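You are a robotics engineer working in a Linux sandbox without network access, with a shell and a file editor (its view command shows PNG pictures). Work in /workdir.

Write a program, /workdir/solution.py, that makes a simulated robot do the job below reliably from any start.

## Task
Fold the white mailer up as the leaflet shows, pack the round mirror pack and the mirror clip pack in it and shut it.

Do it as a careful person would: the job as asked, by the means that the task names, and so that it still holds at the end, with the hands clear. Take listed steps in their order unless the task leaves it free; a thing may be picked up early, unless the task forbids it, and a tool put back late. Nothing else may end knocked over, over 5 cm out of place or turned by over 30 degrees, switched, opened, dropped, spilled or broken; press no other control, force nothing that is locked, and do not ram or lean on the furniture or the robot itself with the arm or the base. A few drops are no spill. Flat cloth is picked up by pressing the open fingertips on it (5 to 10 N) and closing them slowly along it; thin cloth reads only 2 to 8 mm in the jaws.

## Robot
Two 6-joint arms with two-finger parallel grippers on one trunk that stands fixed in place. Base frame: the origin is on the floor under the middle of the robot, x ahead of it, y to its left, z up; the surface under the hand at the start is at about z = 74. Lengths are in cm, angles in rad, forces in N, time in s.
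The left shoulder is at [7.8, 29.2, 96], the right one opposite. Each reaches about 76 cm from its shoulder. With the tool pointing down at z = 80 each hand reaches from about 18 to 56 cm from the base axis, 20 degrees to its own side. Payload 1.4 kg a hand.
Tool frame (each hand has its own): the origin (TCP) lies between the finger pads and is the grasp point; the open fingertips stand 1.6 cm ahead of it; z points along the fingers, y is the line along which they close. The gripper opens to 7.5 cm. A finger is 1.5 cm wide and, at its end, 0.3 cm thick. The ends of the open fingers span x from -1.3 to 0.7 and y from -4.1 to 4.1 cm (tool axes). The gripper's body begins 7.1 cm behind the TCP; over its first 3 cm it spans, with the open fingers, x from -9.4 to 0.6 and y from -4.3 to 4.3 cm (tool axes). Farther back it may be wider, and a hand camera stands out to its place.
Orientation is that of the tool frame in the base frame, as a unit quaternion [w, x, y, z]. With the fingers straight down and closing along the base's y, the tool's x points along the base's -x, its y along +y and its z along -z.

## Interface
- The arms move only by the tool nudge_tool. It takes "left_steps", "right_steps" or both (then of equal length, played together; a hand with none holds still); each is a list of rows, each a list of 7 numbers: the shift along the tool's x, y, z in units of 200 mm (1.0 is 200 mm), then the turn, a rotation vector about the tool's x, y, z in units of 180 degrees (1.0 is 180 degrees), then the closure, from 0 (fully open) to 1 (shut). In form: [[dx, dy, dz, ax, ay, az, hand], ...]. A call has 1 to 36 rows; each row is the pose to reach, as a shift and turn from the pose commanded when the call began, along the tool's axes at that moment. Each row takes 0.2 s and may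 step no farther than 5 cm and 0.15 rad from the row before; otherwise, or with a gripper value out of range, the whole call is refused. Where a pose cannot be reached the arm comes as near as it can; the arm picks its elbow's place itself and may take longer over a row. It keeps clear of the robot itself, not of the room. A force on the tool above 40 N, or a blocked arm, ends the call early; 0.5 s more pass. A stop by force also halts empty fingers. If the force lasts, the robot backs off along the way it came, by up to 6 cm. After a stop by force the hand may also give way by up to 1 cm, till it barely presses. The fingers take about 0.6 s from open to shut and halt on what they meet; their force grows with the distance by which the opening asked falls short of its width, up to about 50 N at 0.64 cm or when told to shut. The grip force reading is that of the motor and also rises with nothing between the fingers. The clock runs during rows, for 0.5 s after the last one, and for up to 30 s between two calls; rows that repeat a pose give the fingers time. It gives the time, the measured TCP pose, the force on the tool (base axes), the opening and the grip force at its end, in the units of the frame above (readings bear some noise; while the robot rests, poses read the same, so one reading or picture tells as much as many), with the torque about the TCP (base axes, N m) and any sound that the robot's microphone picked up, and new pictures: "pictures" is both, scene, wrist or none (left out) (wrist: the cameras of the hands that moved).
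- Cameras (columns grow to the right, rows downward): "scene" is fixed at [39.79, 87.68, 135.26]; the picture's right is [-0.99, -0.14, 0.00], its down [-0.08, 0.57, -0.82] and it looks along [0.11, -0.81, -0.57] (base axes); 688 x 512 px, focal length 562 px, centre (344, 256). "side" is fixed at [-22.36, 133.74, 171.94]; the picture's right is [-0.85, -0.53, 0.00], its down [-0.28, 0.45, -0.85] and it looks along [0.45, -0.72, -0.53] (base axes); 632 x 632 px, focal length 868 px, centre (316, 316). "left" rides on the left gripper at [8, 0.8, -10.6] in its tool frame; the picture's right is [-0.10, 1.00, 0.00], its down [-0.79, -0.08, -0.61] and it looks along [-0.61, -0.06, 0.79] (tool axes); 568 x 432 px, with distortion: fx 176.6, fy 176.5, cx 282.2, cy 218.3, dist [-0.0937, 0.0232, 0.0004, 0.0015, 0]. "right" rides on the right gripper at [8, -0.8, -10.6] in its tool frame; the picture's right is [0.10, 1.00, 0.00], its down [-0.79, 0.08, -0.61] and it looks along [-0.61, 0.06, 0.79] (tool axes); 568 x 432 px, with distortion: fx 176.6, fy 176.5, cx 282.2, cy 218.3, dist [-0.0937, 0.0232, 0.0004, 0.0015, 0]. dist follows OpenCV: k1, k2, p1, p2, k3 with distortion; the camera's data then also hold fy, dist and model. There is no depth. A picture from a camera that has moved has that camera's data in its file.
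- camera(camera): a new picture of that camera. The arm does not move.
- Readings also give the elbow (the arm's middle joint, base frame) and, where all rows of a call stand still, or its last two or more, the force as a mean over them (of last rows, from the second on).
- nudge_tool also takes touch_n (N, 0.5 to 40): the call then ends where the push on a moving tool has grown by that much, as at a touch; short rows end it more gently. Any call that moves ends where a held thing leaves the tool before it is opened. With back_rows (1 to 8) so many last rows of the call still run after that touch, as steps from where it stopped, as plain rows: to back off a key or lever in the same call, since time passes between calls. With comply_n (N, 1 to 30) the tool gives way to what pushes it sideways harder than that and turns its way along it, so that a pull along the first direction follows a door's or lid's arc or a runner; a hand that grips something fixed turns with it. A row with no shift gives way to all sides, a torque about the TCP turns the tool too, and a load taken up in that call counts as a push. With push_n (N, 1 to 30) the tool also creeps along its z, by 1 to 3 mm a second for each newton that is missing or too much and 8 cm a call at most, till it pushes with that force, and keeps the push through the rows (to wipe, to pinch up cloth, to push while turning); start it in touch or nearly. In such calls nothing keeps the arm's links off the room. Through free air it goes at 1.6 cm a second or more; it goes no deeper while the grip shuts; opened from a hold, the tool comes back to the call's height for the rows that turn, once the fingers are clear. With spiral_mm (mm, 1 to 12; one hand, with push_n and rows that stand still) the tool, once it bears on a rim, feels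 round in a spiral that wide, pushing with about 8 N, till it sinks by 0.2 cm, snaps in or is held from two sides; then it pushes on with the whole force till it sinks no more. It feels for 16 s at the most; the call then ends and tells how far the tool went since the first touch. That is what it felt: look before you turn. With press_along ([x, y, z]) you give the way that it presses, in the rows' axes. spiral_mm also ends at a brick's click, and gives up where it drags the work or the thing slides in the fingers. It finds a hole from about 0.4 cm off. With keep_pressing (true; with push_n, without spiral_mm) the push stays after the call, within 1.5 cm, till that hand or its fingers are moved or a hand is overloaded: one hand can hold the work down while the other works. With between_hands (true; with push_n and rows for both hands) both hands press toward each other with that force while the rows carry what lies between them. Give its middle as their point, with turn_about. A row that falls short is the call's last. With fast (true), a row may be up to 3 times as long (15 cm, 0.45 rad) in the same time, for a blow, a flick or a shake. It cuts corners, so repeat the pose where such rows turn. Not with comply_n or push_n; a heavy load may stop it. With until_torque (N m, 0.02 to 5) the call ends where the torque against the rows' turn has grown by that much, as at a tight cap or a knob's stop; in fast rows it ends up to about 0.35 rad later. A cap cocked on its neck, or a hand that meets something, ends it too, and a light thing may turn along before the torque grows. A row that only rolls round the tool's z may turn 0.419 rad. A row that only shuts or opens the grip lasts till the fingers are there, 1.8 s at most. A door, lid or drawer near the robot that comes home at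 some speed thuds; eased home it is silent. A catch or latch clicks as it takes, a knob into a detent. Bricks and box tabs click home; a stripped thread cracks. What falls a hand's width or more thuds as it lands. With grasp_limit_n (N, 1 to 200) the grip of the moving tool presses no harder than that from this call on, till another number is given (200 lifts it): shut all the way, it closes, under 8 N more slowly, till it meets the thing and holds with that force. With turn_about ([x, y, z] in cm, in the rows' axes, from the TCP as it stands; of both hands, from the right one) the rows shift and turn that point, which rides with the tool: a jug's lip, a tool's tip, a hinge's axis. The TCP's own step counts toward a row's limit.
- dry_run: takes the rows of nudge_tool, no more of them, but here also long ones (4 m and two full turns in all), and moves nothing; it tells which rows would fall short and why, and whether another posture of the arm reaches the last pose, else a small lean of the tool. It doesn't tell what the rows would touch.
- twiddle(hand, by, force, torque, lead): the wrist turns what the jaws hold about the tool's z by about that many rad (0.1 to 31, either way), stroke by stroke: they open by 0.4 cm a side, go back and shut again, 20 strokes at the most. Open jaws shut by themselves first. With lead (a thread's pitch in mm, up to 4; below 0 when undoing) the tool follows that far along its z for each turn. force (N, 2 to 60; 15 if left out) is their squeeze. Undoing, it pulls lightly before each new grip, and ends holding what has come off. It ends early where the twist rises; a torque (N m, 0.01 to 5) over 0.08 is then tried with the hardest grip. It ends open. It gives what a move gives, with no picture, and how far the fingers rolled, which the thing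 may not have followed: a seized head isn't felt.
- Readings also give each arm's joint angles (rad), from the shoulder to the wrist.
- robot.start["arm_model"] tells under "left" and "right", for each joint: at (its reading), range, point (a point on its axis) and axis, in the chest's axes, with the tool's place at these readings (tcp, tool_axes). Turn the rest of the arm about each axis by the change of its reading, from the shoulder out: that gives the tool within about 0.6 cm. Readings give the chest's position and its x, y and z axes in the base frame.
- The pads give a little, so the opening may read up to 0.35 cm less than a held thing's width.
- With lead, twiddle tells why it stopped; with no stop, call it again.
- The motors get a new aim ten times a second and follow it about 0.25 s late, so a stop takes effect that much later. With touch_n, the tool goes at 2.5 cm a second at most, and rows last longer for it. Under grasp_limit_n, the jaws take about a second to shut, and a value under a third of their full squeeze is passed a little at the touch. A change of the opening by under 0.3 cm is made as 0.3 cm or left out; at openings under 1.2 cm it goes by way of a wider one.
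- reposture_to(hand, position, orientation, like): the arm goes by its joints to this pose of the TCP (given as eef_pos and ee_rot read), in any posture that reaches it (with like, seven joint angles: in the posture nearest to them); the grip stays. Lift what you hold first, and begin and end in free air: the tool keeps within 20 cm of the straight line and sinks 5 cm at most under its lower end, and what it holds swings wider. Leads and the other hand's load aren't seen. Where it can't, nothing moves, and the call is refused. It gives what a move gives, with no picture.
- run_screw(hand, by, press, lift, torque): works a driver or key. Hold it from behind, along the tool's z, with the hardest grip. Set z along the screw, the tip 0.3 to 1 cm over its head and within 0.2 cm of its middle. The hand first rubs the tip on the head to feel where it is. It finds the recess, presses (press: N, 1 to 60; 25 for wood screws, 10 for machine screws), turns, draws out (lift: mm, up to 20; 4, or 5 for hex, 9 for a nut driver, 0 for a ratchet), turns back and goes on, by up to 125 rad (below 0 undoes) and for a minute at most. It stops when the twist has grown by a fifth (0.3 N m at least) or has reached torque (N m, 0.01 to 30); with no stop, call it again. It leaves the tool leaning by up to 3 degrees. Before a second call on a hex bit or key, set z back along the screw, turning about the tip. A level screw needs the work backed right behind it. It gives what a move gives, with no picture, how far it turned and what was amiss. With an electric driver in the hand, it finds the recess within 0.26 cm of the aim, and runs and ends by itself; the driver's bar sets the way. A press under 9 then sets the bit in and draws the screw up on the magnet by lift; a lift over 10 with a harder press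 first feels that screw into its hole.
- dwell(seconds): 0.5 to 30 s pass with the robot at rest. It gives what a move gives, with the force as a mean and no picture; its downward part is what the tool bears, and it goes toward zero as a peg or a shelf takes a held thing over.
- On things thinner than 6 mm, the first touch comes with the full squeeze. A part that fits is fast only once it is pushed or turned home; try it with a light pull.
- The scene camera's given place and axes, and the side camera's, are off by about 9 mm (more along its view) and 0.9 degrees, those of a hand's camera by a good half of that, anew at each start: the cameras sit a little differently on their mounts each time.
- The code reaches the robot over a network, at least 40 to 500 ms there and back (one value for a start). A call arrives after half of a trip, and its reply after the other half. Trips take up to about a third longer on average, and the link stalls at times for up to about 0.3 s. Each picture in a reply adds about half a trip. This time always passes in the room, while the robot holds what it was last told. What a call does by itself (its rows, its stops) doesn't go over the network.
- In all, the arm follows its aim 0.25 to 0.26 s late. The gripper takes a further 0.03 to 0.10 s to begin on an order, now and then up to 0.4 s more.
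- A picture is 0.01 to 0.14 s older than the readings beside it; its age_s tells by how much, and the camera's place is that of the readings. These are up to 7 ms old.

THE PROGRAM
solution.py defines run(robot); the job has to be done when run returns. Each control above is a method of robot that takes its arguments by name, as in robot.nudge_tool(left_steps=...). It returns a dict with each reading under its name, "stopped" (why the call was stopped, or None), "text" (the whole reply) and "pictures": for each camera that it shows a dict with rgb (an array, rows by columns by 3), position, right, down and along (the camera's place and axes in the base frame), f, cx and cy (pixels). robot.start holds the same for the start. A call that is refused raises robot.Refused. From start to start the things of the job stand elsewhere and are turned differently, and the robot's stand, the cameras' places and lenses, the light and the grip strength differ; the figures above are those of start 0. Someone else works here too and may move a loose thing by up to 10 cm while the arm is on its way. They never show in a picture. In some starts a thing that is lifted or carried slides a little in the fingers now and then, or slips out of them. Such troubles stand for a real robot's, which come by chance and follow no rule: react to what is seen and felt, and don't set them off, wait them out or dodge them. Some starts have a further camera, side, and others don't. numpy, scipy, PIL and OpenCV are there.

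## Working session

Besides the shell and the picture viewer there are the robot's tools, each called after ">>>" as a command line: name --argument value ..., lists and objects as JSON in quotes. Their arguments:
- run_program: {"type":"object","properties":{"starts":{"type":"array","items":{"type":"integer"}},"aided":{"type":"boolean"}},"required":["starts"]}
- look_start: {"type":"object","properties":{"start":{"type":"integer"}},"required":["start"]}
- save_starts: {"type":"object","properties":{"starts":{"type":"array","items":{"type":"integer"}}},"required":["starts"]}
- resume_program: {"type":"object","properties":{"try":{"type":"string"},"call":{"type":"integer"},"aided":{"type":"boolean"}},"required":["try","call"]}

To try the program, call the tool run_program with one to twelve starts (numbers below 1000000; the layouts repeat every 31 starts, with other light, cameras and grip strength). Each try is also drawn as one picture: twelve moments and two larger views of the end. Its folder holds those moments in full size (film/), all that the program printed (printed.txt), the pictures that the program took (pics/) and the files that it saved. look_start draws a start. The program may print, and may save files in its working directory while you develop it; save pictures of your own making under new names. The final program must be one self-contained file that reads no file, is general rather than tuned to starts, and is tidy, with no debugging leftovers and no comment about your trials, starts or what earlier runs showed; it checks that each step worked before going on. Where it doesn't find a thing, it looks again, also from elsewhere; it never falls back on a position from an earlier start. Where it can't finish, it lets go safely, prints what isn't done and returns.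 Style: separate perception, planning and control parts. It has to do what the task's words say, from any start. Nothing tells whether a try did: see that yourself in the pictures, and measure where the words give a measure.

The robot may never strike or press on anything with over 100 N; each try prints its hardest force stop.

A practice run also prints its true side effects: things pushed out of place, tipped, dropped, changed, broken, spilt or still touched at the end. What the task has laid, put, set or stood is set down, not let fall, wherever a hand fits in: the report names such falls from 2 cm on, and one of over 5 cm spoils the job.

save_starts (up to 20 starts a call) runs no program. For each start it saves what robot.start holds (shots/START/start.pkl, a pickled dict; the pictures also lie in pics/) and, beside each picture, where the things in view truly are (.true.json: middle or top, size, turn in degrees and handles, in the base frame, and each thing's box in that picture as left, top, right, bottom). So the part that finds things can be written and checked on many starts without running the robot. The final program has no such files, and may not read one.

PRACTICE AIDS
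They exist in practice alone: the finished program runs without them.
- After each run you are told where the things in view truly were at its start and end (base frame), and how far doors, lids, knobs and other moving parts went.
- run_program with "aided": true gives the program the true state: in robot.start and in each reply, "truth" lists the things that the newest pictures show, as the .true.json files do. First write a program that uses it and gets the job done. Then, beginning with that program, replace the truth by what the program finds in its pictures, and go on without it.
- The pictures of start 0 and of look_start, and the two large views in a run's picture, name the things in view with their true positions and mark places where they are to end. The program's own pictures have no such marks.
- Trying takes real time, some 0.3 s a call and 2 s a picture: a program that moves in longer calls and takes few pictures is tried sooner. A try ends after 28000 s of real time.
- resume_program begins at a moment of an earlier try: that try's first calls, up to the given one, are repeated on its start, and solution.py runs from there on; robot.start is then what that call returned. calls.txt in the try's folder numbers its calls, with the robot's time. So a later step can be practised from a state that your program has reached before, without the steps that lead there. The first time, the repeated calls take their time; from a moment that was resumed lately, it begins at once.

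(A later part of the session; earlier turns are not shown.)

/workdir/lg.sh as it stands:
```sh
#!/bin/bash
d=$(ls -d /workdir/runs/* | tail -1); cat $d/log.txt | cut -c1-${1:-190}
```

```bash
cd /workdir && sed -i 's/| cut/| sed -E "s\/ (lfe|lbe|rfe|rbe|liw|riw|low|row|lwt|rwt)=(8[5-9]|9[0-4])\\b\/\/g" | cut/' lg.sh; ./lg.sh 150
```

```text
T 454 [40.5  3.1] -6.9 bw=89 fw=89 llw=15 l=-30
 456 l goal [47.08 37.5   0.4 ] err [0.04 0.48 0.03] rot [ 0.8 -0.2  0.3] load [ 0.23 -0.92  0.28  0.01  0.1  -0.01] open 7.49
 457 l goal [47.08 37.5   0.4 ] err [-0.01  0.45 -0.09] rot [ 0.8 -0.1  0.1] load [ 0.19 -0.9   0.7  -0.    0.08  0.01] open 5.77
 459 l goal [0.8 4.6 0.7] err [-0.38 -0.21  0.02] rot [ 0.2  0.5 -0.7] load [ 1.19  0.96 -2.21 -0.17  0.18  0.08] open 5.77
 463 r goal [ 47.52 -33.06   0.4 ] err [ 0.1  -0.02  0.06] rot [ 0.2 -0.3 -0.5] load [ 0.35  0.2   0.03 -0.06  0.14  0.08] open 7.49
 464 r goal [ 47.52 -33.06   0.4 ] err [ 0.06  0.03 -0.03] rot [ 0.2 -0.2 -0.3] load [ 0.2   0.09  0.34 -0.06  0.1   0.05] open 4.34
 466 r goal [ 1.  -4.   0.7] err [-0.68  0.2   0.68] rot [0.3 1.1 0.6] load [ 1.78  0.3  -4.28 -0.18  0.13 -0.11] open 4.34
T 472 [40.7  3.2] -5.7 bw=89 fw=89 llw=15 l=-30
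MARK m13 call 473
 475 r goal [ 10.38 -11.6   12.78] err [-0.36  0.1  -0.  ] rot [0.1 0.5 0.4] load [ 1.11  0.12 -0.33  0.05  0.09  0.04] open 5.35
 477 r goal [  7.4  -11.46  13.81] err [-0.08  0.03 -0.15] rot [-0.1  1.1 -0.9] load [-0.3  -1.5   0.36  0.02 -0.09  0.28] open 0.24
T 480 [40.8  3.2] -5.4 bw=91 fw=89 llw=15 l=-13 rlw=22
 481 r goal [ 5.42 -9.33 13.91] err [0.12 0.23 0.32] rot [-0.1 -0.5  0.8] load [-1.29 -0.28  0.01  0.13  0.24 -0.5 ] open 0.24
T 484 [40.8  3.2] -5.5 bw=90 fw=89 llw=15 l=-8 rlw=100
T 491 [40.8  3.2] -5.5 bw=91 fw=89 llw=15 l=-18 rlw=57
 493 r goal [  7.76 -10.03  14.31] err [-0.35  0.39 -0.11] rot [0.3 0.4 0.8] load [-0.45  0.09  0.9  -0.04 -0.06 -0.08] open 5.67
T 496 [40.8  3.2] -5.5 bw=91 fw=89 llw=15 l=-19 rlw=96
 497 r goal [ 7.83 -7.1  14.12] err [ 0.83 -0.87  0.07] rot [-0.6 -0.6 -1.9] load [-0.08  4.99 -1.03 -0.12  0.01  0.07] open 3.53
T 500 [41.1  3.4] -3.4 bw=91 fw=89 l=-22 rlw=117
 501 r goal [ 8.87 -5.7  13.56] err [ 1.13 -1.39  0.11] rot [-0.9 -0.6 -2.7] load [ 0.64  5.51 -1.87 -0.11  0.08  0.13] open 1.93
T 504 [41.5  3.6] -1.1 bw=91 fw=89 l=-20 rlw=152
T 513 [41.7  3.8] 0.2 bw=91 fw=90 llw=15 l=-18 rlw=96
MARK m14 call 513
 515 l goal [ 8.55 11.54 13.58] err [-0.17 -0.12  0.05] rot [ 0.   0.3 -0.3] load [ 0.62  0.17 -0.6  -0.19 -0.03  0.05] open 5.28
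 517 l goal [ 7.4  11.46 13.81] err [-0.1   0.1  -0.03] rot [-0.   0.4  0. ] load [ 0.38 -1.   -0.47 -0.03 -0.07  0.17] open 0.24
T 520 [41.8  3.8] 0.0 bw=91 fw=90 llw=22 l=-12 rlw=96
 521 l goal [ 5.42  9.33 13.91] err [-0.02  0.09 -0.02] rot [ 0.5 -0.3 -0.5] load [-0.28 -1.02  1.09 -0.05  0.59  0.55] open 0.24
T 524 [41.8  3.8] 0.0 bw=90 fw=90 llw=100 l=-7 rlw=96
T 531 [41.8  3.8] 0.2 bw=91 fw=90 llw=57 l=-17 rlw=96
 533 l goal [ 7.59 10.03 14.27] err [-0.19 -0.32  0.21] rot [-0.5  0.4 -0.5] load [ 0.42 -1.37 -0.64 -0.13 -0.05  0.13] open 5.67
T 536 [41.8  3.8] 0.2 bw=91 fw=90 llw=98 l=-19 rlw=96
 537 l goal [ 7.68  7.1  14.1 ] err [ 0.27  0.77 -0.36] rot [0.5 0.7 1.4] load [-0.78 -3.89  0.49  0.3  -0.09 -0.05] open 3.64
T 540 [41.9  3.7] -0.7 bw=90 fw=90 llw=125 l=-21
 541 l goal [ 8.73  5.7  13.6 ] err [ 1.02  1.5  -0.04] rot [ 1.3 -0.6  2.5] load [-0.71 -4.71 -1.07  0.12 -0.11  0.07] open 2.03
T 544 [42.4  3.4] -3.5 bw=90 fw=90 llw=154 l=-20
T 551 [42.5  3.3] -4.8 bw=90 fw=90 llw=98 l=-17 rlw=96
MARK m15 call 552
MARK end call 552
```

```bash
cd /workdir && ls && cat solution.py && cat dev.py && cat ctl.py
```

```text
__pycache__
ctl.py
dev.py
feas.py
fk.py
geo.py
ident.py
lg.sh
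mont.py
ops.py
pics
runs
shots
solution.py
start0
t.py
t2.py
v
vis.py
import sys; sys.path.insert(0,'/workdir')
from ops import *
ALL=('side','left','right')
@guard
def run(robot):
    b=Bot2(robot,'/workdir/runs/052_start1/m12.pkl'); b.dry=False; A(**TRAY,l=-30,llw=15,ok=['rlw','l']); b.B=tframe(b,ALL); b.ang['l']=-30
    b.go(right=W(p=[-5,-22,14])); pick(b,'left',(47.3,37.3),-42,5.8); place(b,'left',(.8,4.3),-90,5.8); b.go(left=W(p=[-5,22,14],R=DOWN))
    pick(b,'right',(47.7,-33.3),-54,4.4); place(b,'right',(1,-3.7),90,4.4); b.go(right=W(p=[-4,-18,14],R=aim(-1,-60,60))); b.B=tframe(b,ALL); b.snap('side','p'); b.mark('m13'); b.ang['l']=-30
    floorhold(b,1); wingturn(b,-1); A(rlw=55,l=-8); b.B=tframe(b,ALL); wingop(b,-1); A(rlw=95,ok=['llw','l']); b.go(right=W(p=[0,-18,16],R=aim(-1,-65,45))); unhold(b,'left',10); b.go(left=W(p=[-3,18,14])); b.B=tframe(b,ALL); b.mark('m14')
    floorhold(b,-1); wingturn(b,1); A(llw=55); b.B=tframe(b,ALL); wingop(b,1); A(llw=95); b.go(left=W(p=[2,18,20],R=aim(1,-65,40))); b.B=tframe(b,ALL); b.snap('side','w'); b.mark('m15')
import numpy as np, pickle, os, json
from scipy.spatial.transform import Rotation as Rot
from PIL import Image
np.set_printoptions(precision=2, suppress=True, linewidth=200)
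def Rq(q): return Rot.from_quat([q[1],q[2],q[3],q[0]]).as_matrix()
def qR(R):
    x,y,z,w=Rot.from_matrix(R).as_quat(); return [float(w),float(x),float(y),float(z)]
def rv(v): return Rot.from_rotvec(v).as_matrix()
def Rx(d): return rv([np.radians(d),0,0])
def Ry(d): return rv([0,np.radians(d),0])
def Rz(d): return rv([0,0,np.radians(d)])
def T(R=np.eye(3),p=(0,0,0)):
    M=np.eye(4); M[:3,:3]=R; M[:3,3]=p; return M
def inv(M): return T(M[:3,:3].T,-M[:3,:3].T@M[:3,3])
def ap(M,p): return np.asarray(p,float)@M[:3,:3].T+M[:3,3]
def log(R): return Rot.from_matrix(R).as_rotvec()
DOWN=np.diag([-1.,1,-1])
TIP=np.array([-0.3,0,1.6])
def at(p,R,pt=TIP): return T(R,np.asarray(p,float)-R@np.asarray(pt,float))
def lerp(A,B,s,pt=TIP):
    R=A[:3,:3]@rv(s*log(A[:3,:3].T@B[:3,:3]))
    return at((1-s)*ap(A,pt)+s*ap(B,pt),R,pt)
class Kin:
    def __init__(s,m,chest):
        k=[0,1,3,4,5,6]
        s.q0=np.array(m['at'])[k]; s.rng=np.array(m['range'])[k]; s.pt=np.array(m['point'])[k]+chest
        s.ax=np.array(m['axis'])[k]; s.ax/=np.linalg.norm(s.ax,axis=1)[:,None]
        s.M=T(Rot.from_matrix(np.array(m['tool_axes']).T).as_matrix(),np.array(m['tcp'])+chest)
    def fk(s,q,full=False):
        G=np.eye(4); P=[];A=[]
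        for i in range(6):
            P.append(ap(G,s.pt[i])); A.append(G[:3,:3]@s.ax[i])
            R=rv(s.ax[i]*(q[i]-s.q0[i])); G=G@T(R,s.pt[i]-R@s.pt[i])
        M=G@s.M
        return (M,np.array(P),np.array(A)) if full else M
    def jac(s,q):
        M,P,A=s.fk(q,True); return M,np.vstack([np.cross(A,M[:3,3]-P).T,A.T])
    def ik(s,M,q=None,n=40):
        q=np.array(s.q0 if q is None else q,float); W=np.array([1,1,1,20,20,20.])
        for _ in range(n):
            C,J=s.jac(q); e=np.r_[M[:3,3]-C[:3,3],log(M[:3,:3]@C[:3,:3].T)]*W
            if np.abs(e).max()<.005: break
            J=J*W[:,None]; d=np.linalg.solve(J.T@J+.5*np.eye(6),J.T@e); d*=min(1,.4/np.abs(d).max())
            q=np.clip(q+d,s.rng[:,0],s.rng[:,1])
        return q,float(np.linalg.norm(e))
H=('left','right')
class Bot:
    def __init__(s,robot,state=None):
        s.r=robot; s.last=robot.start; s.f=open('log.txt','w'); s.n=0; s.hist=[]; s.dry=False
        if state is None:
            s.kin={h:Kin(robot.start['arm_model'][h],np.array(robot.start['chest position'])) for h in H}
            s.cmd={h:s.meas(h) for h in H}; s.grip={h:0. for h in H}; s.mem={}
        else:
            s.kin,s.cmd,s.grip,s.mem,s.n=pickle.load(open(state,'rb'))
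    def log(s,*a): print(*a,file=s.f,flush=True)
    def mark(s,name):
        pickle.dump((s.kin,s.cmd,s.grip,s.mem,s.n),open(f'{name}.pkl','wb')); s.log('MARK',name,'call',s.n)
    def meas(s,h): return T(Rq(s.last[h+'_ee_rot']),s.last[h+'_eef_pos'])
    def q(s,h): return np.array(s.last[h+'_joint angles'])[[0,1,3,4,5,6]]
    def force(s,h): return np.array(s.last.get(h+'_mean force',s.last[h+'_wrist_force']))
    def call(s,name,**k):
        r=getattr(s.r,name)(**k); s.n+=1
        if 'left_eef_pos' in r:
            s.last=r
        if r['stopped']: s.log('  STOP',s.n,r['stopped'][:150])
        for l in r['text'].split('\n'):
            if 'sound' in l or 'heard' in l or 'short' in l or 'click' in l: s.log('  TEXT',s.n,l[:200])
        return r
    def go(s,left=None,right=None,step=2.5,turn=.12,hold=0,**kw):
        """each hand: a list of poses or (pose, grip)"""
        way={}
        for h,w in zip(H,(left,right)):
            if w is None: continue
            if not isinstance(w,list): w=[w]
            g=s.grip[h]; o=[(s.cmd[h],g)]
            for x in w:
                if isinstance(x,tuple): g=x[1]; x=x[0]
                o.append((o[-1][0] if x is None else x,g))
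            way[h]=o
        n=max(len(w) for w in way.values())
        for w in way.values(): w+= [w[-1]]*(n-len(w))
        rows={h:[] for h in way}
        for i in range(1,n):
            m=1
            for w in way.values():
                A,B=w[i-1][0],w[i][0]
                m=max(m,np.linalg.norm(A[:3,3]-B[:3,3])/step,np.linalg.norm(log(A[:3,:3].T@B[:3,:3]))/turn)
            m=int(np.ceil(m-1e-6))
            for h,w in way.items():
                for j in range(1,m+1): rows[h].append((lerp(w[i-1][0],w[i][0],j/m),w[i-1][1]+(w[i][1]-w[i-1][1])*j/m))
        for h in rows:
            q=s.q(h)
            for M,g in rows[h]:
                q,e=s.kin[h].ik(M,q)
                if e>.1: s.log('UNREACHABLE',h,ap(M,TIP),q,e); raise RuntimeError('unreachable')
        for h in rows: rows[h]+=[rows[h][-1]]*hold
        N=len(next(iter(rows.values()))); pics=kw.pop('pictures',None)
        for a in range(0,N,36):
            k=dict(kw)
            for h in rows:
                I=inv(s.cmd[h]); k[h+'_steps']=[[*map(float,(I@M)[:3,3]/20),*map(float,log((I@M)[:3,:3])/np.pi),float(np.clip(g,0,1))] for M,g in rows[h][a:a+36]]
            if s.dry:
                d=s.call('dry_run',**{x:k[x] for x in k if x.endswith('_steps')})
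                if 'fall short' in d['text']: raise RuntimeError('short')
            if pics and a+36>=N: k['pictures']=pics
            r=s.call('nudge_tool',**k)
            if r['stopped'] and 'stopped in row' in r['stopped']:
                i=int(r['stopped'].split('stopped in row')[1].split()[0].strip(':,'))-1+a
                for h in rows:
                    A=rows[h][i-1][0] if i>a else s.cmd[h]; B=rows[h][i][0]; d=B[:3,3]-A[:3,3]
                    u=(s.meas(h)[:3,3]-A[:3,3])@d/max(d@d,1e-9)
                    s.cmd[h]=lerp(A,B,u); s.grip[h]=rows[h][i][1]
                break
            for h in rows: s.cmd[h],s.grip[h]=rows[h][min(a+35,N-1)]
        s.hist.append((s.n,{h:(s.cmd[h].copy(),s.meas(h),s.q(h),s.force(h),np.array(s.last[h+'_ft_torque'])) for h in H}))
        return r
    def settle(s,h,M,n=3,tol=.08,gain=1.):
        for _ in range(n):
            e=ap(M,TIP)-ap(s.meas(h),TIP)
            if np.linalg.norm(e)<tol: break
            s.go(**{h:T(p=gain*e)@s.cmd[h]})
    def snap(s,cam,name=None):
        r=s.call('camera',camera=cam); p=r['pictures'][cam]
        if name:
            Image.fromarray(p['rgb']).save(name+'.png')
            pickle.dump(dict(pic=p,truth=r.get('truth'),meas={h:s.meas(h) for h in H},q={h:s.q(h) for h in H},cmd=dict(s.cmd),open={h:s.last[h+'_opening'] for h in H}),open(name+'.pkl','wb'))
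        return r
    def truth(s,cams=('side','scene')):
        t=s.mem.setdefault('truth',{}); new={}
        for c in cams:
            for x in s.call('camera',camera=c)['truth']: new[x['name'].replace('white mailer ','')]=x
        t.update(new); return new
    def angles(s,tag='',cams=('side',)):
        t=s.truth(cams); m=t.get('white mailer',{})
        s.log(tag,s.n,m.get('centre'),m.get('yaw'),m.get('tilt'),{''.join(w[0] for w in k.split()):round(v['now']) for k,v in sorted(t.items()) if 'now' in v and abs(v['now'])>.9})
        return t
    def state(s,h,B=np.eye(4),tag=''):
        I=inv(B); s.log(tag,s.n,h,'cmd',ap(I@s.cmd[h],TIP),'meas',ap(I@s.meas(h),TIP),'rot',np.degrees(I[:3,:3]@log(s.meas(h)[:3,:3]@s.cmd[h][:3,:3].T)).round(1),'F',(I[:3,:3]@s.force(h)).round(1),'open',s.last[h+'_opening'])
def boxframe(truth):
    t={x['name']:x for x in truth}; m=t['white mailer']
    return T(Rz(m['yaw']+90),[m['centre'][0],m['centre'][1],74.])

def ori(yaw=0,az=0,tilt=0):
    """tool turned by yaw about the vertical, then the fingers swung by tilt toward the azimuth az"""
    return Rz(az)@Ry(-tilt)@Rz(-az)@Rz(yaw)@DOWN
from vis import *
def rod(a,t):
    K=np.array([[0,-a[2],a[1]],[a[2],0,-a[0]],[-a[1],a[0],0]]); return np.eye(3)+np.sin(t)*K+(1-np.cos(t))*K@K
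def rv(v):
    t=np.sqrt(v[0]**2+v[1]**2+v[2]**2); return rod(np.asarray(v)/t,t) if t>1e-12 else np.eye(3)
def log(R): return cv2.Rodrigues(np.ascontiguousarray(R))[0].ravel()
def X6(x): return T(rv(x[:3]),x[3:6])
def cross(a,b): return np.stack([a[...,1]*b[...,2]-a[...,2]*b[...,1],a[...,2]*b[...,0]-a[...,0]*b[...,2],a[...,0]*b[...,1]-a[...,1]*b[...,0]],-1)
BIAS=np.array([-.0008,.0025,.003,0,.001,0])
KP=np.array([80,80,80,10,10,10.])
SIG=np.r_[[.03]*6,[.008]*3,[.4]*3,[.002,.004,.004,.15,.15,.15],.002,.002,.008,.003]
class Arm:
    def __init__(s,m,chest):
        k=[0,1,3,4,5,6]
        s.q0=np.array(m['at'])[k]; s.rng=np.array(m['range'])[k]; s.pt=np.array(m['point'])[k]+chest
        s.ax=np.array(m['axis'])[k]; s.ax/=np.linalg.norm(s.ax,axis=1)[:,None]
        s.M=T(Rot.from_matrix(np.array(m['tool_axes']).T).as_matrix(),np.array(m['tcp'])+chest)
        s.x=np.zeros(22); s.mount=None
    def chain(s,q):
        R=np.eye(3); p=np.zeros(3); P=np.empty((6,3)); A=np.empty((6,3))
        for i in range(6):
            P[i]=R@s.pt[i]+p; A[i]=R@s.ax[i]; R=R@rod(s.ax[i],q[i]-s.q0[i]); p=P[i]-R@s.pt[i]
        return T(R,p)@s.M,P,A
    def grav(s,q):
        M,P,A=s.chain(q); C=np.array([(P[2]+P[1])/2,(P[2]+P[3])/2,P[4],ap(M,[-4.4,0,-11])]); m=np.array([1.2,1.2,.8,1.])
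        return np.array([(m[f:]*.0981)@(cross(C[f:]-P[j],np.array([0,0,-1.]))@A[j]) for j,f in ((1,0),(2,1),(3,2),(4,3))])
    def true(s,q,x=None,full=False,g=None):
        x=s.x if x is None else x; d=x[:6].copy(); d[1:5]+=x[18:22]*(s.grav(q) if g is None else g)
        M,P,A=s.chain(q+d); M=X6(x[12:18])@M
        return (M,P,A) if full else M
    def cam(s,q,x=None,g=None):
        x=s.x if x is None else x; return s.true(q,x,g=g)@s.mount@X6(x[6:12])
    def ik(s,G,q,true=True,n=30):
        q=np.array(q,float); W=np.array([1,1,1,20,20,20.])
        for _ in range(n):
            M,P,A=s.true(q,full=True) if true else s.chain(q); e=np.r_[G[:3,3]-M[:3,3],log(G[:3,:3]@M[:3,:3].T)]*W
            if np.abs(e).max()<.004: break
            J=np.vstack([cross(A,M[:3,3]-P).T,A.T])*W[:,None]; d=np.linalg.solve(J.T@J+.5*np.eye(6),J.T@e); d*=min(1,.4/np.abs(d).max())
            q=np.clip(q+d,s.rng[:,0]+.04*true,s.rng[:,1]-.04*true)
        return q,float(np.linalg.norm(e))
    def lag(s,q):
        M,P,A=s.chain(q); r=np.linalg.norm((P[3]-P[1])[:2])/100; r2=np.linalg.norm((P[3]-P[2])[:2])/100
        return np.array([.0068,.0075+.04*r,.002+.06*r2,.0145,.015,.013])
    def give(s,q,F,pt=TIP):
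        M,P,A=s.chain(q); return (cross(A,ap(M,pt)-P)@F[:3]/100+(A@F[3:] if len(F)>3 else 0))/KP
class Bot2(Bot):
    def __init__(s,robot,state=None):
        s.r=robot; s.last=robot.start; s.f=open('log.txt','w'); s.n=0; s.hist=[]; s.dry=True
        if state is None:
            s.kin={h:Arm(robot.start['arm_model'][h],np.array(robot.start['chest position'])) for h in H}
            s.cmd={h:s.meas(h) for h in H}; s.grip={h:0. for h in H}; s.mem={'goal':{h:s.meas(h) for h in H},'F':{h:np.zeros(3) for h in H}}
            for h in H: s.kin[h].mount=inv(s.meas(h))@campose(robot.start['pictures'][h])
        else:
            s.kin,s.cmd,s.grip,s.mem,s.n=pickle.load(open(state,'rb'))
        s.B=s.mem.get('B',np.eye(4)); global LAST; LAST=s
    def mark(s,name): s.mem['B']=s.B; Bot.mark(s,name)
    def q(s,h): return s.kin[h].ik(s.meas(h),Bot.q(s,h),true=False)[0]
    def pose(s,h): return s.kin[h].true(s.q(h))
    def tip(s,h,pt=TIP): return ap(inv(s.B)@s.pose(h),pt)
    def go(s,left=None,right=None,step=3,turn=.1,hold=1,fresh=False,**kw):
        """waypoints: dict(p=,R=,g=,F=,pt=) in the box frame"""
        way={}
        for h,w in zip(H,(left,right)):
            if w is None: continue
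            o=[(s.pose(h) if fresh else s.mem['goal'][h],s.grip[h],np.r_[s.mem['F'][h],0,0,0][:6],step,0)]
            for x in (w if isinstance(w,list) else [w]):
                M,g,F,_,_=o[-1]; L=inv(s.B)@M; pt=x.get('pt',TIP)
                o.append((s.B@at(x.get('p',ap(L,pt))+np.array(x.get('d',[0,0,0.])),x.get('R',L[:3,:3]),pt),x.get('g',g),np.r_[s.B[:3,:3]@x.get('F',np.zeros(3)),s.B[:3,:3]@x.get('M',np.zeros(3))],x.get('v',step),x.get('n',0)))
            way[h]=o
        n=max(len(w) for w in way.values())
        for w in way.values(): w+=[w[-1]]*(n-len(w))
        pts={h:[] for h in way}
        for i in range(1,n):
            m=1
            for w in way.values():
                A,B=w[i-1][0],w[i][0]
                v=w[i][3]; m=max(m,w[i][4],np.linalg.norm(A[:3,3]-B[:3,3])/v,np.linalg.norm(log(A[:3,:3].T@B[:3,:3]))/min(turn,.08*v),np.linalg.norm(w[i][2]-w[i-1][2])/(3*v))
            m=int(np.ceil(m-1e-6))
            for h,w in way.items():
                for j in range(1,m+1): u=j/m; pts[h].append((lerp(w[i-1][0],w[i][0],u),w[i-1][1]+(w[i][1]-w[i-1][1])*u,w[i-1][2]+(w[i][2]-w[i-1][2])*u,2/m if w[i][4] else 2))
        rows={}; s.pts=pts
        for h in pts:
            K=s.kin[h]; q=s.q(h); ql=K.ik(way[h][0][0],q)[0]; gl=K.give(ql,way[h][0][2]); d=s.mem.setdefault('dir',{}).get(h,np.zeros(6)); rows[h]=[]
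            for M,g,F,ease in pts[h]:
                q,e=K.ik(M,ql)
                if e>.1: s.log('UNREACHABLE',h,ap(inv(s.B)@M,TIP),q,e); raise RuntimeError('unreachable')
                gv=K.give(q,F); dq=q-ql+.1*(gv-gl); d=d+np.clip(np.where(np.abs(dq)>.0003*ease,np.sign(dq),d)-d,-ease,ease); ql=q; gl=gv
                rows[h].append((K.chain(np.clip(q+d*K.lag(q)+gv-BIAS,K.rng[:,0]+.01,K.rng[:,1]-.01))[0],g))
            s.mem['dir'][h]=d; s.mem.setdefault('fq',{})[h]=q
        out={h:[] for h in rows}
        for i in range(len(next(iter(rows.values())))):
            pv={h:rows[h][i-1][0] if i else s.cmd[h] for h in rows}
            m=int(np.ceil(max(max(np.linalg.norm(pv[h][:3,3]-rows[h][i][0][:3,3])/4.9,np.linalg.norm(log(pv[h][:3,:3].T@rows[h][i][0][:3,:3]))/.145,.1) for h in rows)))
            for h in rows: out[h]+=[(lerp(pv[h],rows[h][i][0],j/m,np.zeros(3)),rows[h][i][1]) for j in range(1,m+1)]
        for h in out: out[h]+=[out[h][-1]]*hold
        N=len(next(iter(out.values())))
        for a in range(0,N,36):
            k={}
            for h in out:
                I=inv(s.cmd[h]); k[h+'_steps']=[[*map(float,(I@M)[:3,3]/20),*map(float,log((I@M)[:3,:3])/np.pi),float(np.clip(g,0,1))] for M,g in out[h][a:a+36]]
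            if s.dry and 'fall short' in s.call('dry_run',**k)['text']: raise RuntimeError('short')
            r=s.call('nudge_tool',**k,**kw)
            for h in out: s.cmd[h],s.grip[h]=out[h][min(a+35,N-1)]
            if r['stopped']:
                for h in out: s.cmd[h]=s.meas(h); s.mem['goal'][h]=s.pose(h); s.mem['F'][h]=np.zeros(3)
                raise RuntimeError('stopped')
        for h in out: s.mem['goal'][h]=pts[h][-1][0]; s.mem['F'][h]=pts[h][-1][2]
        return r
    def state(s,h,tag=''):
        I=inv(s.B); G=s.mem['goal'][h]; M=s.pose(h)
        s.log(tag,s.n,h[0],'goal',ap(I@G,TIP),'err',ap(I@M,TIP)-ap(I@G,TIP),'rot',np.degrees(I[:3,:3]@log(M[:3,:3]@G[:3,:3].T)).round(1),'load',s.load(h).round(2),'open',s.last[h+'_opening'])
    def load(s,h):
        K=s.kin[h]; q=s.q(h); t=(K.ik(s.cmd[h],q,true=False)[0]-q-s.mem['dir'][h]*K.lag(q)+BIAS)*KP; M,P,A=K.chain(q)
        J=np.c_[cross(A,ap(M,TIP)-P)/100,A]; w=np.linalg.lstsq(np.r_[J/np.array([.2,.6,.5,.05,.05,.05])[:,None],np.diag([.1,.1,.1,2,2,2])],np.r_[t/np.array([.2,.6,.5,.05,.05,.05]),np.zeros(6)],rcond=None)[0]
        return np.r_[s.B[:3,:3].T@w[:3],s.B[:3,:3].T@w[3:]]
    def calibrate(s,B):
        mask=np.zeros((432,568),np.uint8); mask[185:,150:420]=1; s.B=B; D=[]
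        for h,sg in (('left',1),('right',-1)):
            o='right' if h=='left' else 'left'; s.B=T(p=[0,0,74])
            s.go(**{o:dict(p=[28,-sg*36,16],R=DOWN)}); s.B=B
            for p,yaw,az,tilt in [([0,8,13],0,0,0),([0,8,12],-70,-60,15),([3,0,7],-45,-45,30),([-4,2,7],30,-60,15),([5,14,7],50,0,20),([-2,16,7],-30,0,0),([-6,12,9],-90,-90,25),([8,6,9],0,-20,25)]:
                try: s.go(**{h:dict(p=np.array(p)*[1,sg,1],R=ori(sg*yaw,sg*az,tilt))})
                except RuntimeError: continue
                s.state(h); pic=s.call('camera',camera=h)['pictures'][h]; q=s.q(h)
                CB,ok,res,sc=fit_flat(pic,inv(s.kin[h].cam(q))@B,ranges=(25,14,8,4,3,3),mask=mask)
                if (np.abs(res)<1).sum()>70: D.append((h,q,inv(CB),s.kin[h].grav(q)))
        def res(x):
            o=[]; Bx=B@T(Rz(x[46]),[x[44],x[45],0])
            for h,q,BC,g in D:
                E=inv(s.kin[h].cam(q,x[:22] if h=='left' else x[22:44],g))@Bx@BC; o.append(np.r_[E[:3,3]/.08,log(E[:3,:3])/.005])
            return np.r_[np.ravel(o),x[:44]/np.r_[SIG,SIG],x[44:]/[.05,.05,.3]]
        f=least_squares(res,np.zeros(47),loss='soft_l1',x_scale=np.r_[SIG,SIG,1,1,1]); s.kin['left'].x=f.x[:22]; s.kin['right'].x=f.x[22:44]
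        s.B=B@T(Rz(f.x[46]),[f.x[44],f.x[45],0]); s.log('calib',len(D),np.abs(f.fun[:6*len(D)]).mean(),f.x[44:],f.x[6:12],f.x[28:34])
        for h in H: s.mem['goal'][h]=s.pose(h)
W=dict
def reframe(b,Bn,hands=H):
    b.B=Bn
def drag(b,Bn,pl=(0,8),pr=(0,-8),F=5):
    b.go(left=W(p=[*pl,8],R=ori(-30,-45,10),g=1),right=W(p=[*pr,8],R=ori(30,45,10),g=1))
    b.go(left=W(p=[*pl,1]),right=W(p=[*pr,1]))
    b.go(left=W(p=[*pl,.3],F=[0,0,-F]),right=W(p=[*pr,.3],F=[0,0,-F]),step=.7)
    D=inv(b.B)@Bn
    b.go(left=W(p=ap(D,[*pl,.3]),R=D[:3,:3]@ori(-30,-45,10),F=[0,0,-F]),right=W(p=ap(D,[*pr,.3]),R=D[:3,:3]@ori(30,45,10),F=[0,0,-F]),step=.7); b.state('left'); b.state('right')
    b.go(left=W(d=[0,0,2]),right=W(d=[0,0,2]),step=1)
    b.B=Bn; b.go(left=W(p=[0,9,10]),right=W(p=[0,-9,10])); locate(b)
def locate(b):
    mask=np.zeros((432,568),np.uint8); mask[185:,150:420]=1; o=[]
    for h in H:
        pic=b.call('camera',camera=h)['pictures'][h]; C=b.kin[h].cam(b.q(h))
        CB,ok,res,sc=fit_flat(pic,inv(C)@b.B,ranges=(30,14,8,4,3,3),mask=mask); D=inv(b.B)@C@CB; o.append([D[0,3],D[1,3],np.degrees(np.arctan2(D[1,0],D[0,0]))])
    b.log('locate',np.array(o).ravel()); x,y,a=np.mean(o,0); b.B=b.B@T(Rz(a),[x,y,0]); b.log(' B',b.B[:2,3],np.degrees(np.arctan2(b.B[1,0],b.B[0,0])))
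PIV={'left outer wall':(0,10.83),'right outer wall':(0,-10.83),'front wall':(-6.65,0),'back wall':(6.65,0)}
def tframe(b,cams=('side','scene'),tag=None,quiet=False):
    """true box frame and angles"""
    t=b.truth(cams); m=t.get('white mailer')
    if m is None: t.update(b.truth(('left','right'))); m=t['white mailer']
    A=[(0,0)]; P=[m['centre'][:2]]
    for k,v in PIV.items():
        if k in t: A.append(v); P.append(t[k]['pivot'][:2])
    a=np.radians(m['yaw']+90); A=np.array(A); P=np.array(P)
    if len(A)>2:
        a0=A-A.mean(0); p0=P-P.mean(0); a=np.arctan2((a0[:,0]*p0[:,1]-a0[:,1]*p0[:,0]).sum(),(a0*p0).sum())
    R=Rz(np.degrees(a)); c=P.mean(0)-R[:2,:2]@A.mean(0)
    b.ang={''.join(w[0] for w in k.split()):v['now'] for k,v in sorted(t.items()) if 'now' in v}
    if not quiet: b.log(tag or 'T',b.n,c.round(1),round(np.degrees(a),1),*(('tilt',m['tilt'],m['centre'][2]) if m['tilt'] else ()),' '.join(f'{k}={v:.0f}' for k,v in b.ang.items() if abs(v)>1.5))
    return T(R,[*c,74])
class Fake:
    """kinematics only: catches unreachable rows and python errors"""
    class Refused(Exception): pass
    def __init__(s,ang={}): s.ang=ang; s.start=Fake.st
def _fake_call(s,name,**k):
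    s.n+=1; return dict(text='',stopped=None,truth=[])
def fake(fn,ang={}):
    import collections; Fake.st=collections.defaultdict(lambda:7.)
    import builtins,sys
    Bot2.call=_fake_call; Bot2.meas=lambda s,h:s.cmd[h]; Bot2.force=lambda s,h:np.zeros(3); Bot2.snap=lambda *a,**k:None; Bot2.mark=lambda *a:None; Bot2.state=lambda *a,**k:None
    def q(s,h):
        Q=s.mem.setdefault('fq',{}); K=s.kin[h]; q0=Q.get(h,K.q0); Q[h]=K.ik(s.cmd[h],q0,true=False,n=60)[0]; return Q[h]
    Bot2.pose=lambda s,h:s.mem["goal"][h]; Bot2.q=q; Bot2.log=lambda s,*a: print(*a) if a and str(a[0]) in('UNREACHABLE','LOW') else None
    global FAKE; FAKE=ang; os.chdir("/workdir/v")
    try: fn(Fake()); print("fake ok")
    except RuntimeError:
        import traceback; print([(f.lineno,f.name) for f in traceback.extract_tb(sys.exc_info()[2])[1:]])
FAKE=None
_tf=tframe
def tframe(b,*a,**k):
    if FAKE is not None:
        import collections; b.ang=collections.defaultdict(float,FAKE); return b.B
    return _tf(b,*a,**k)
```

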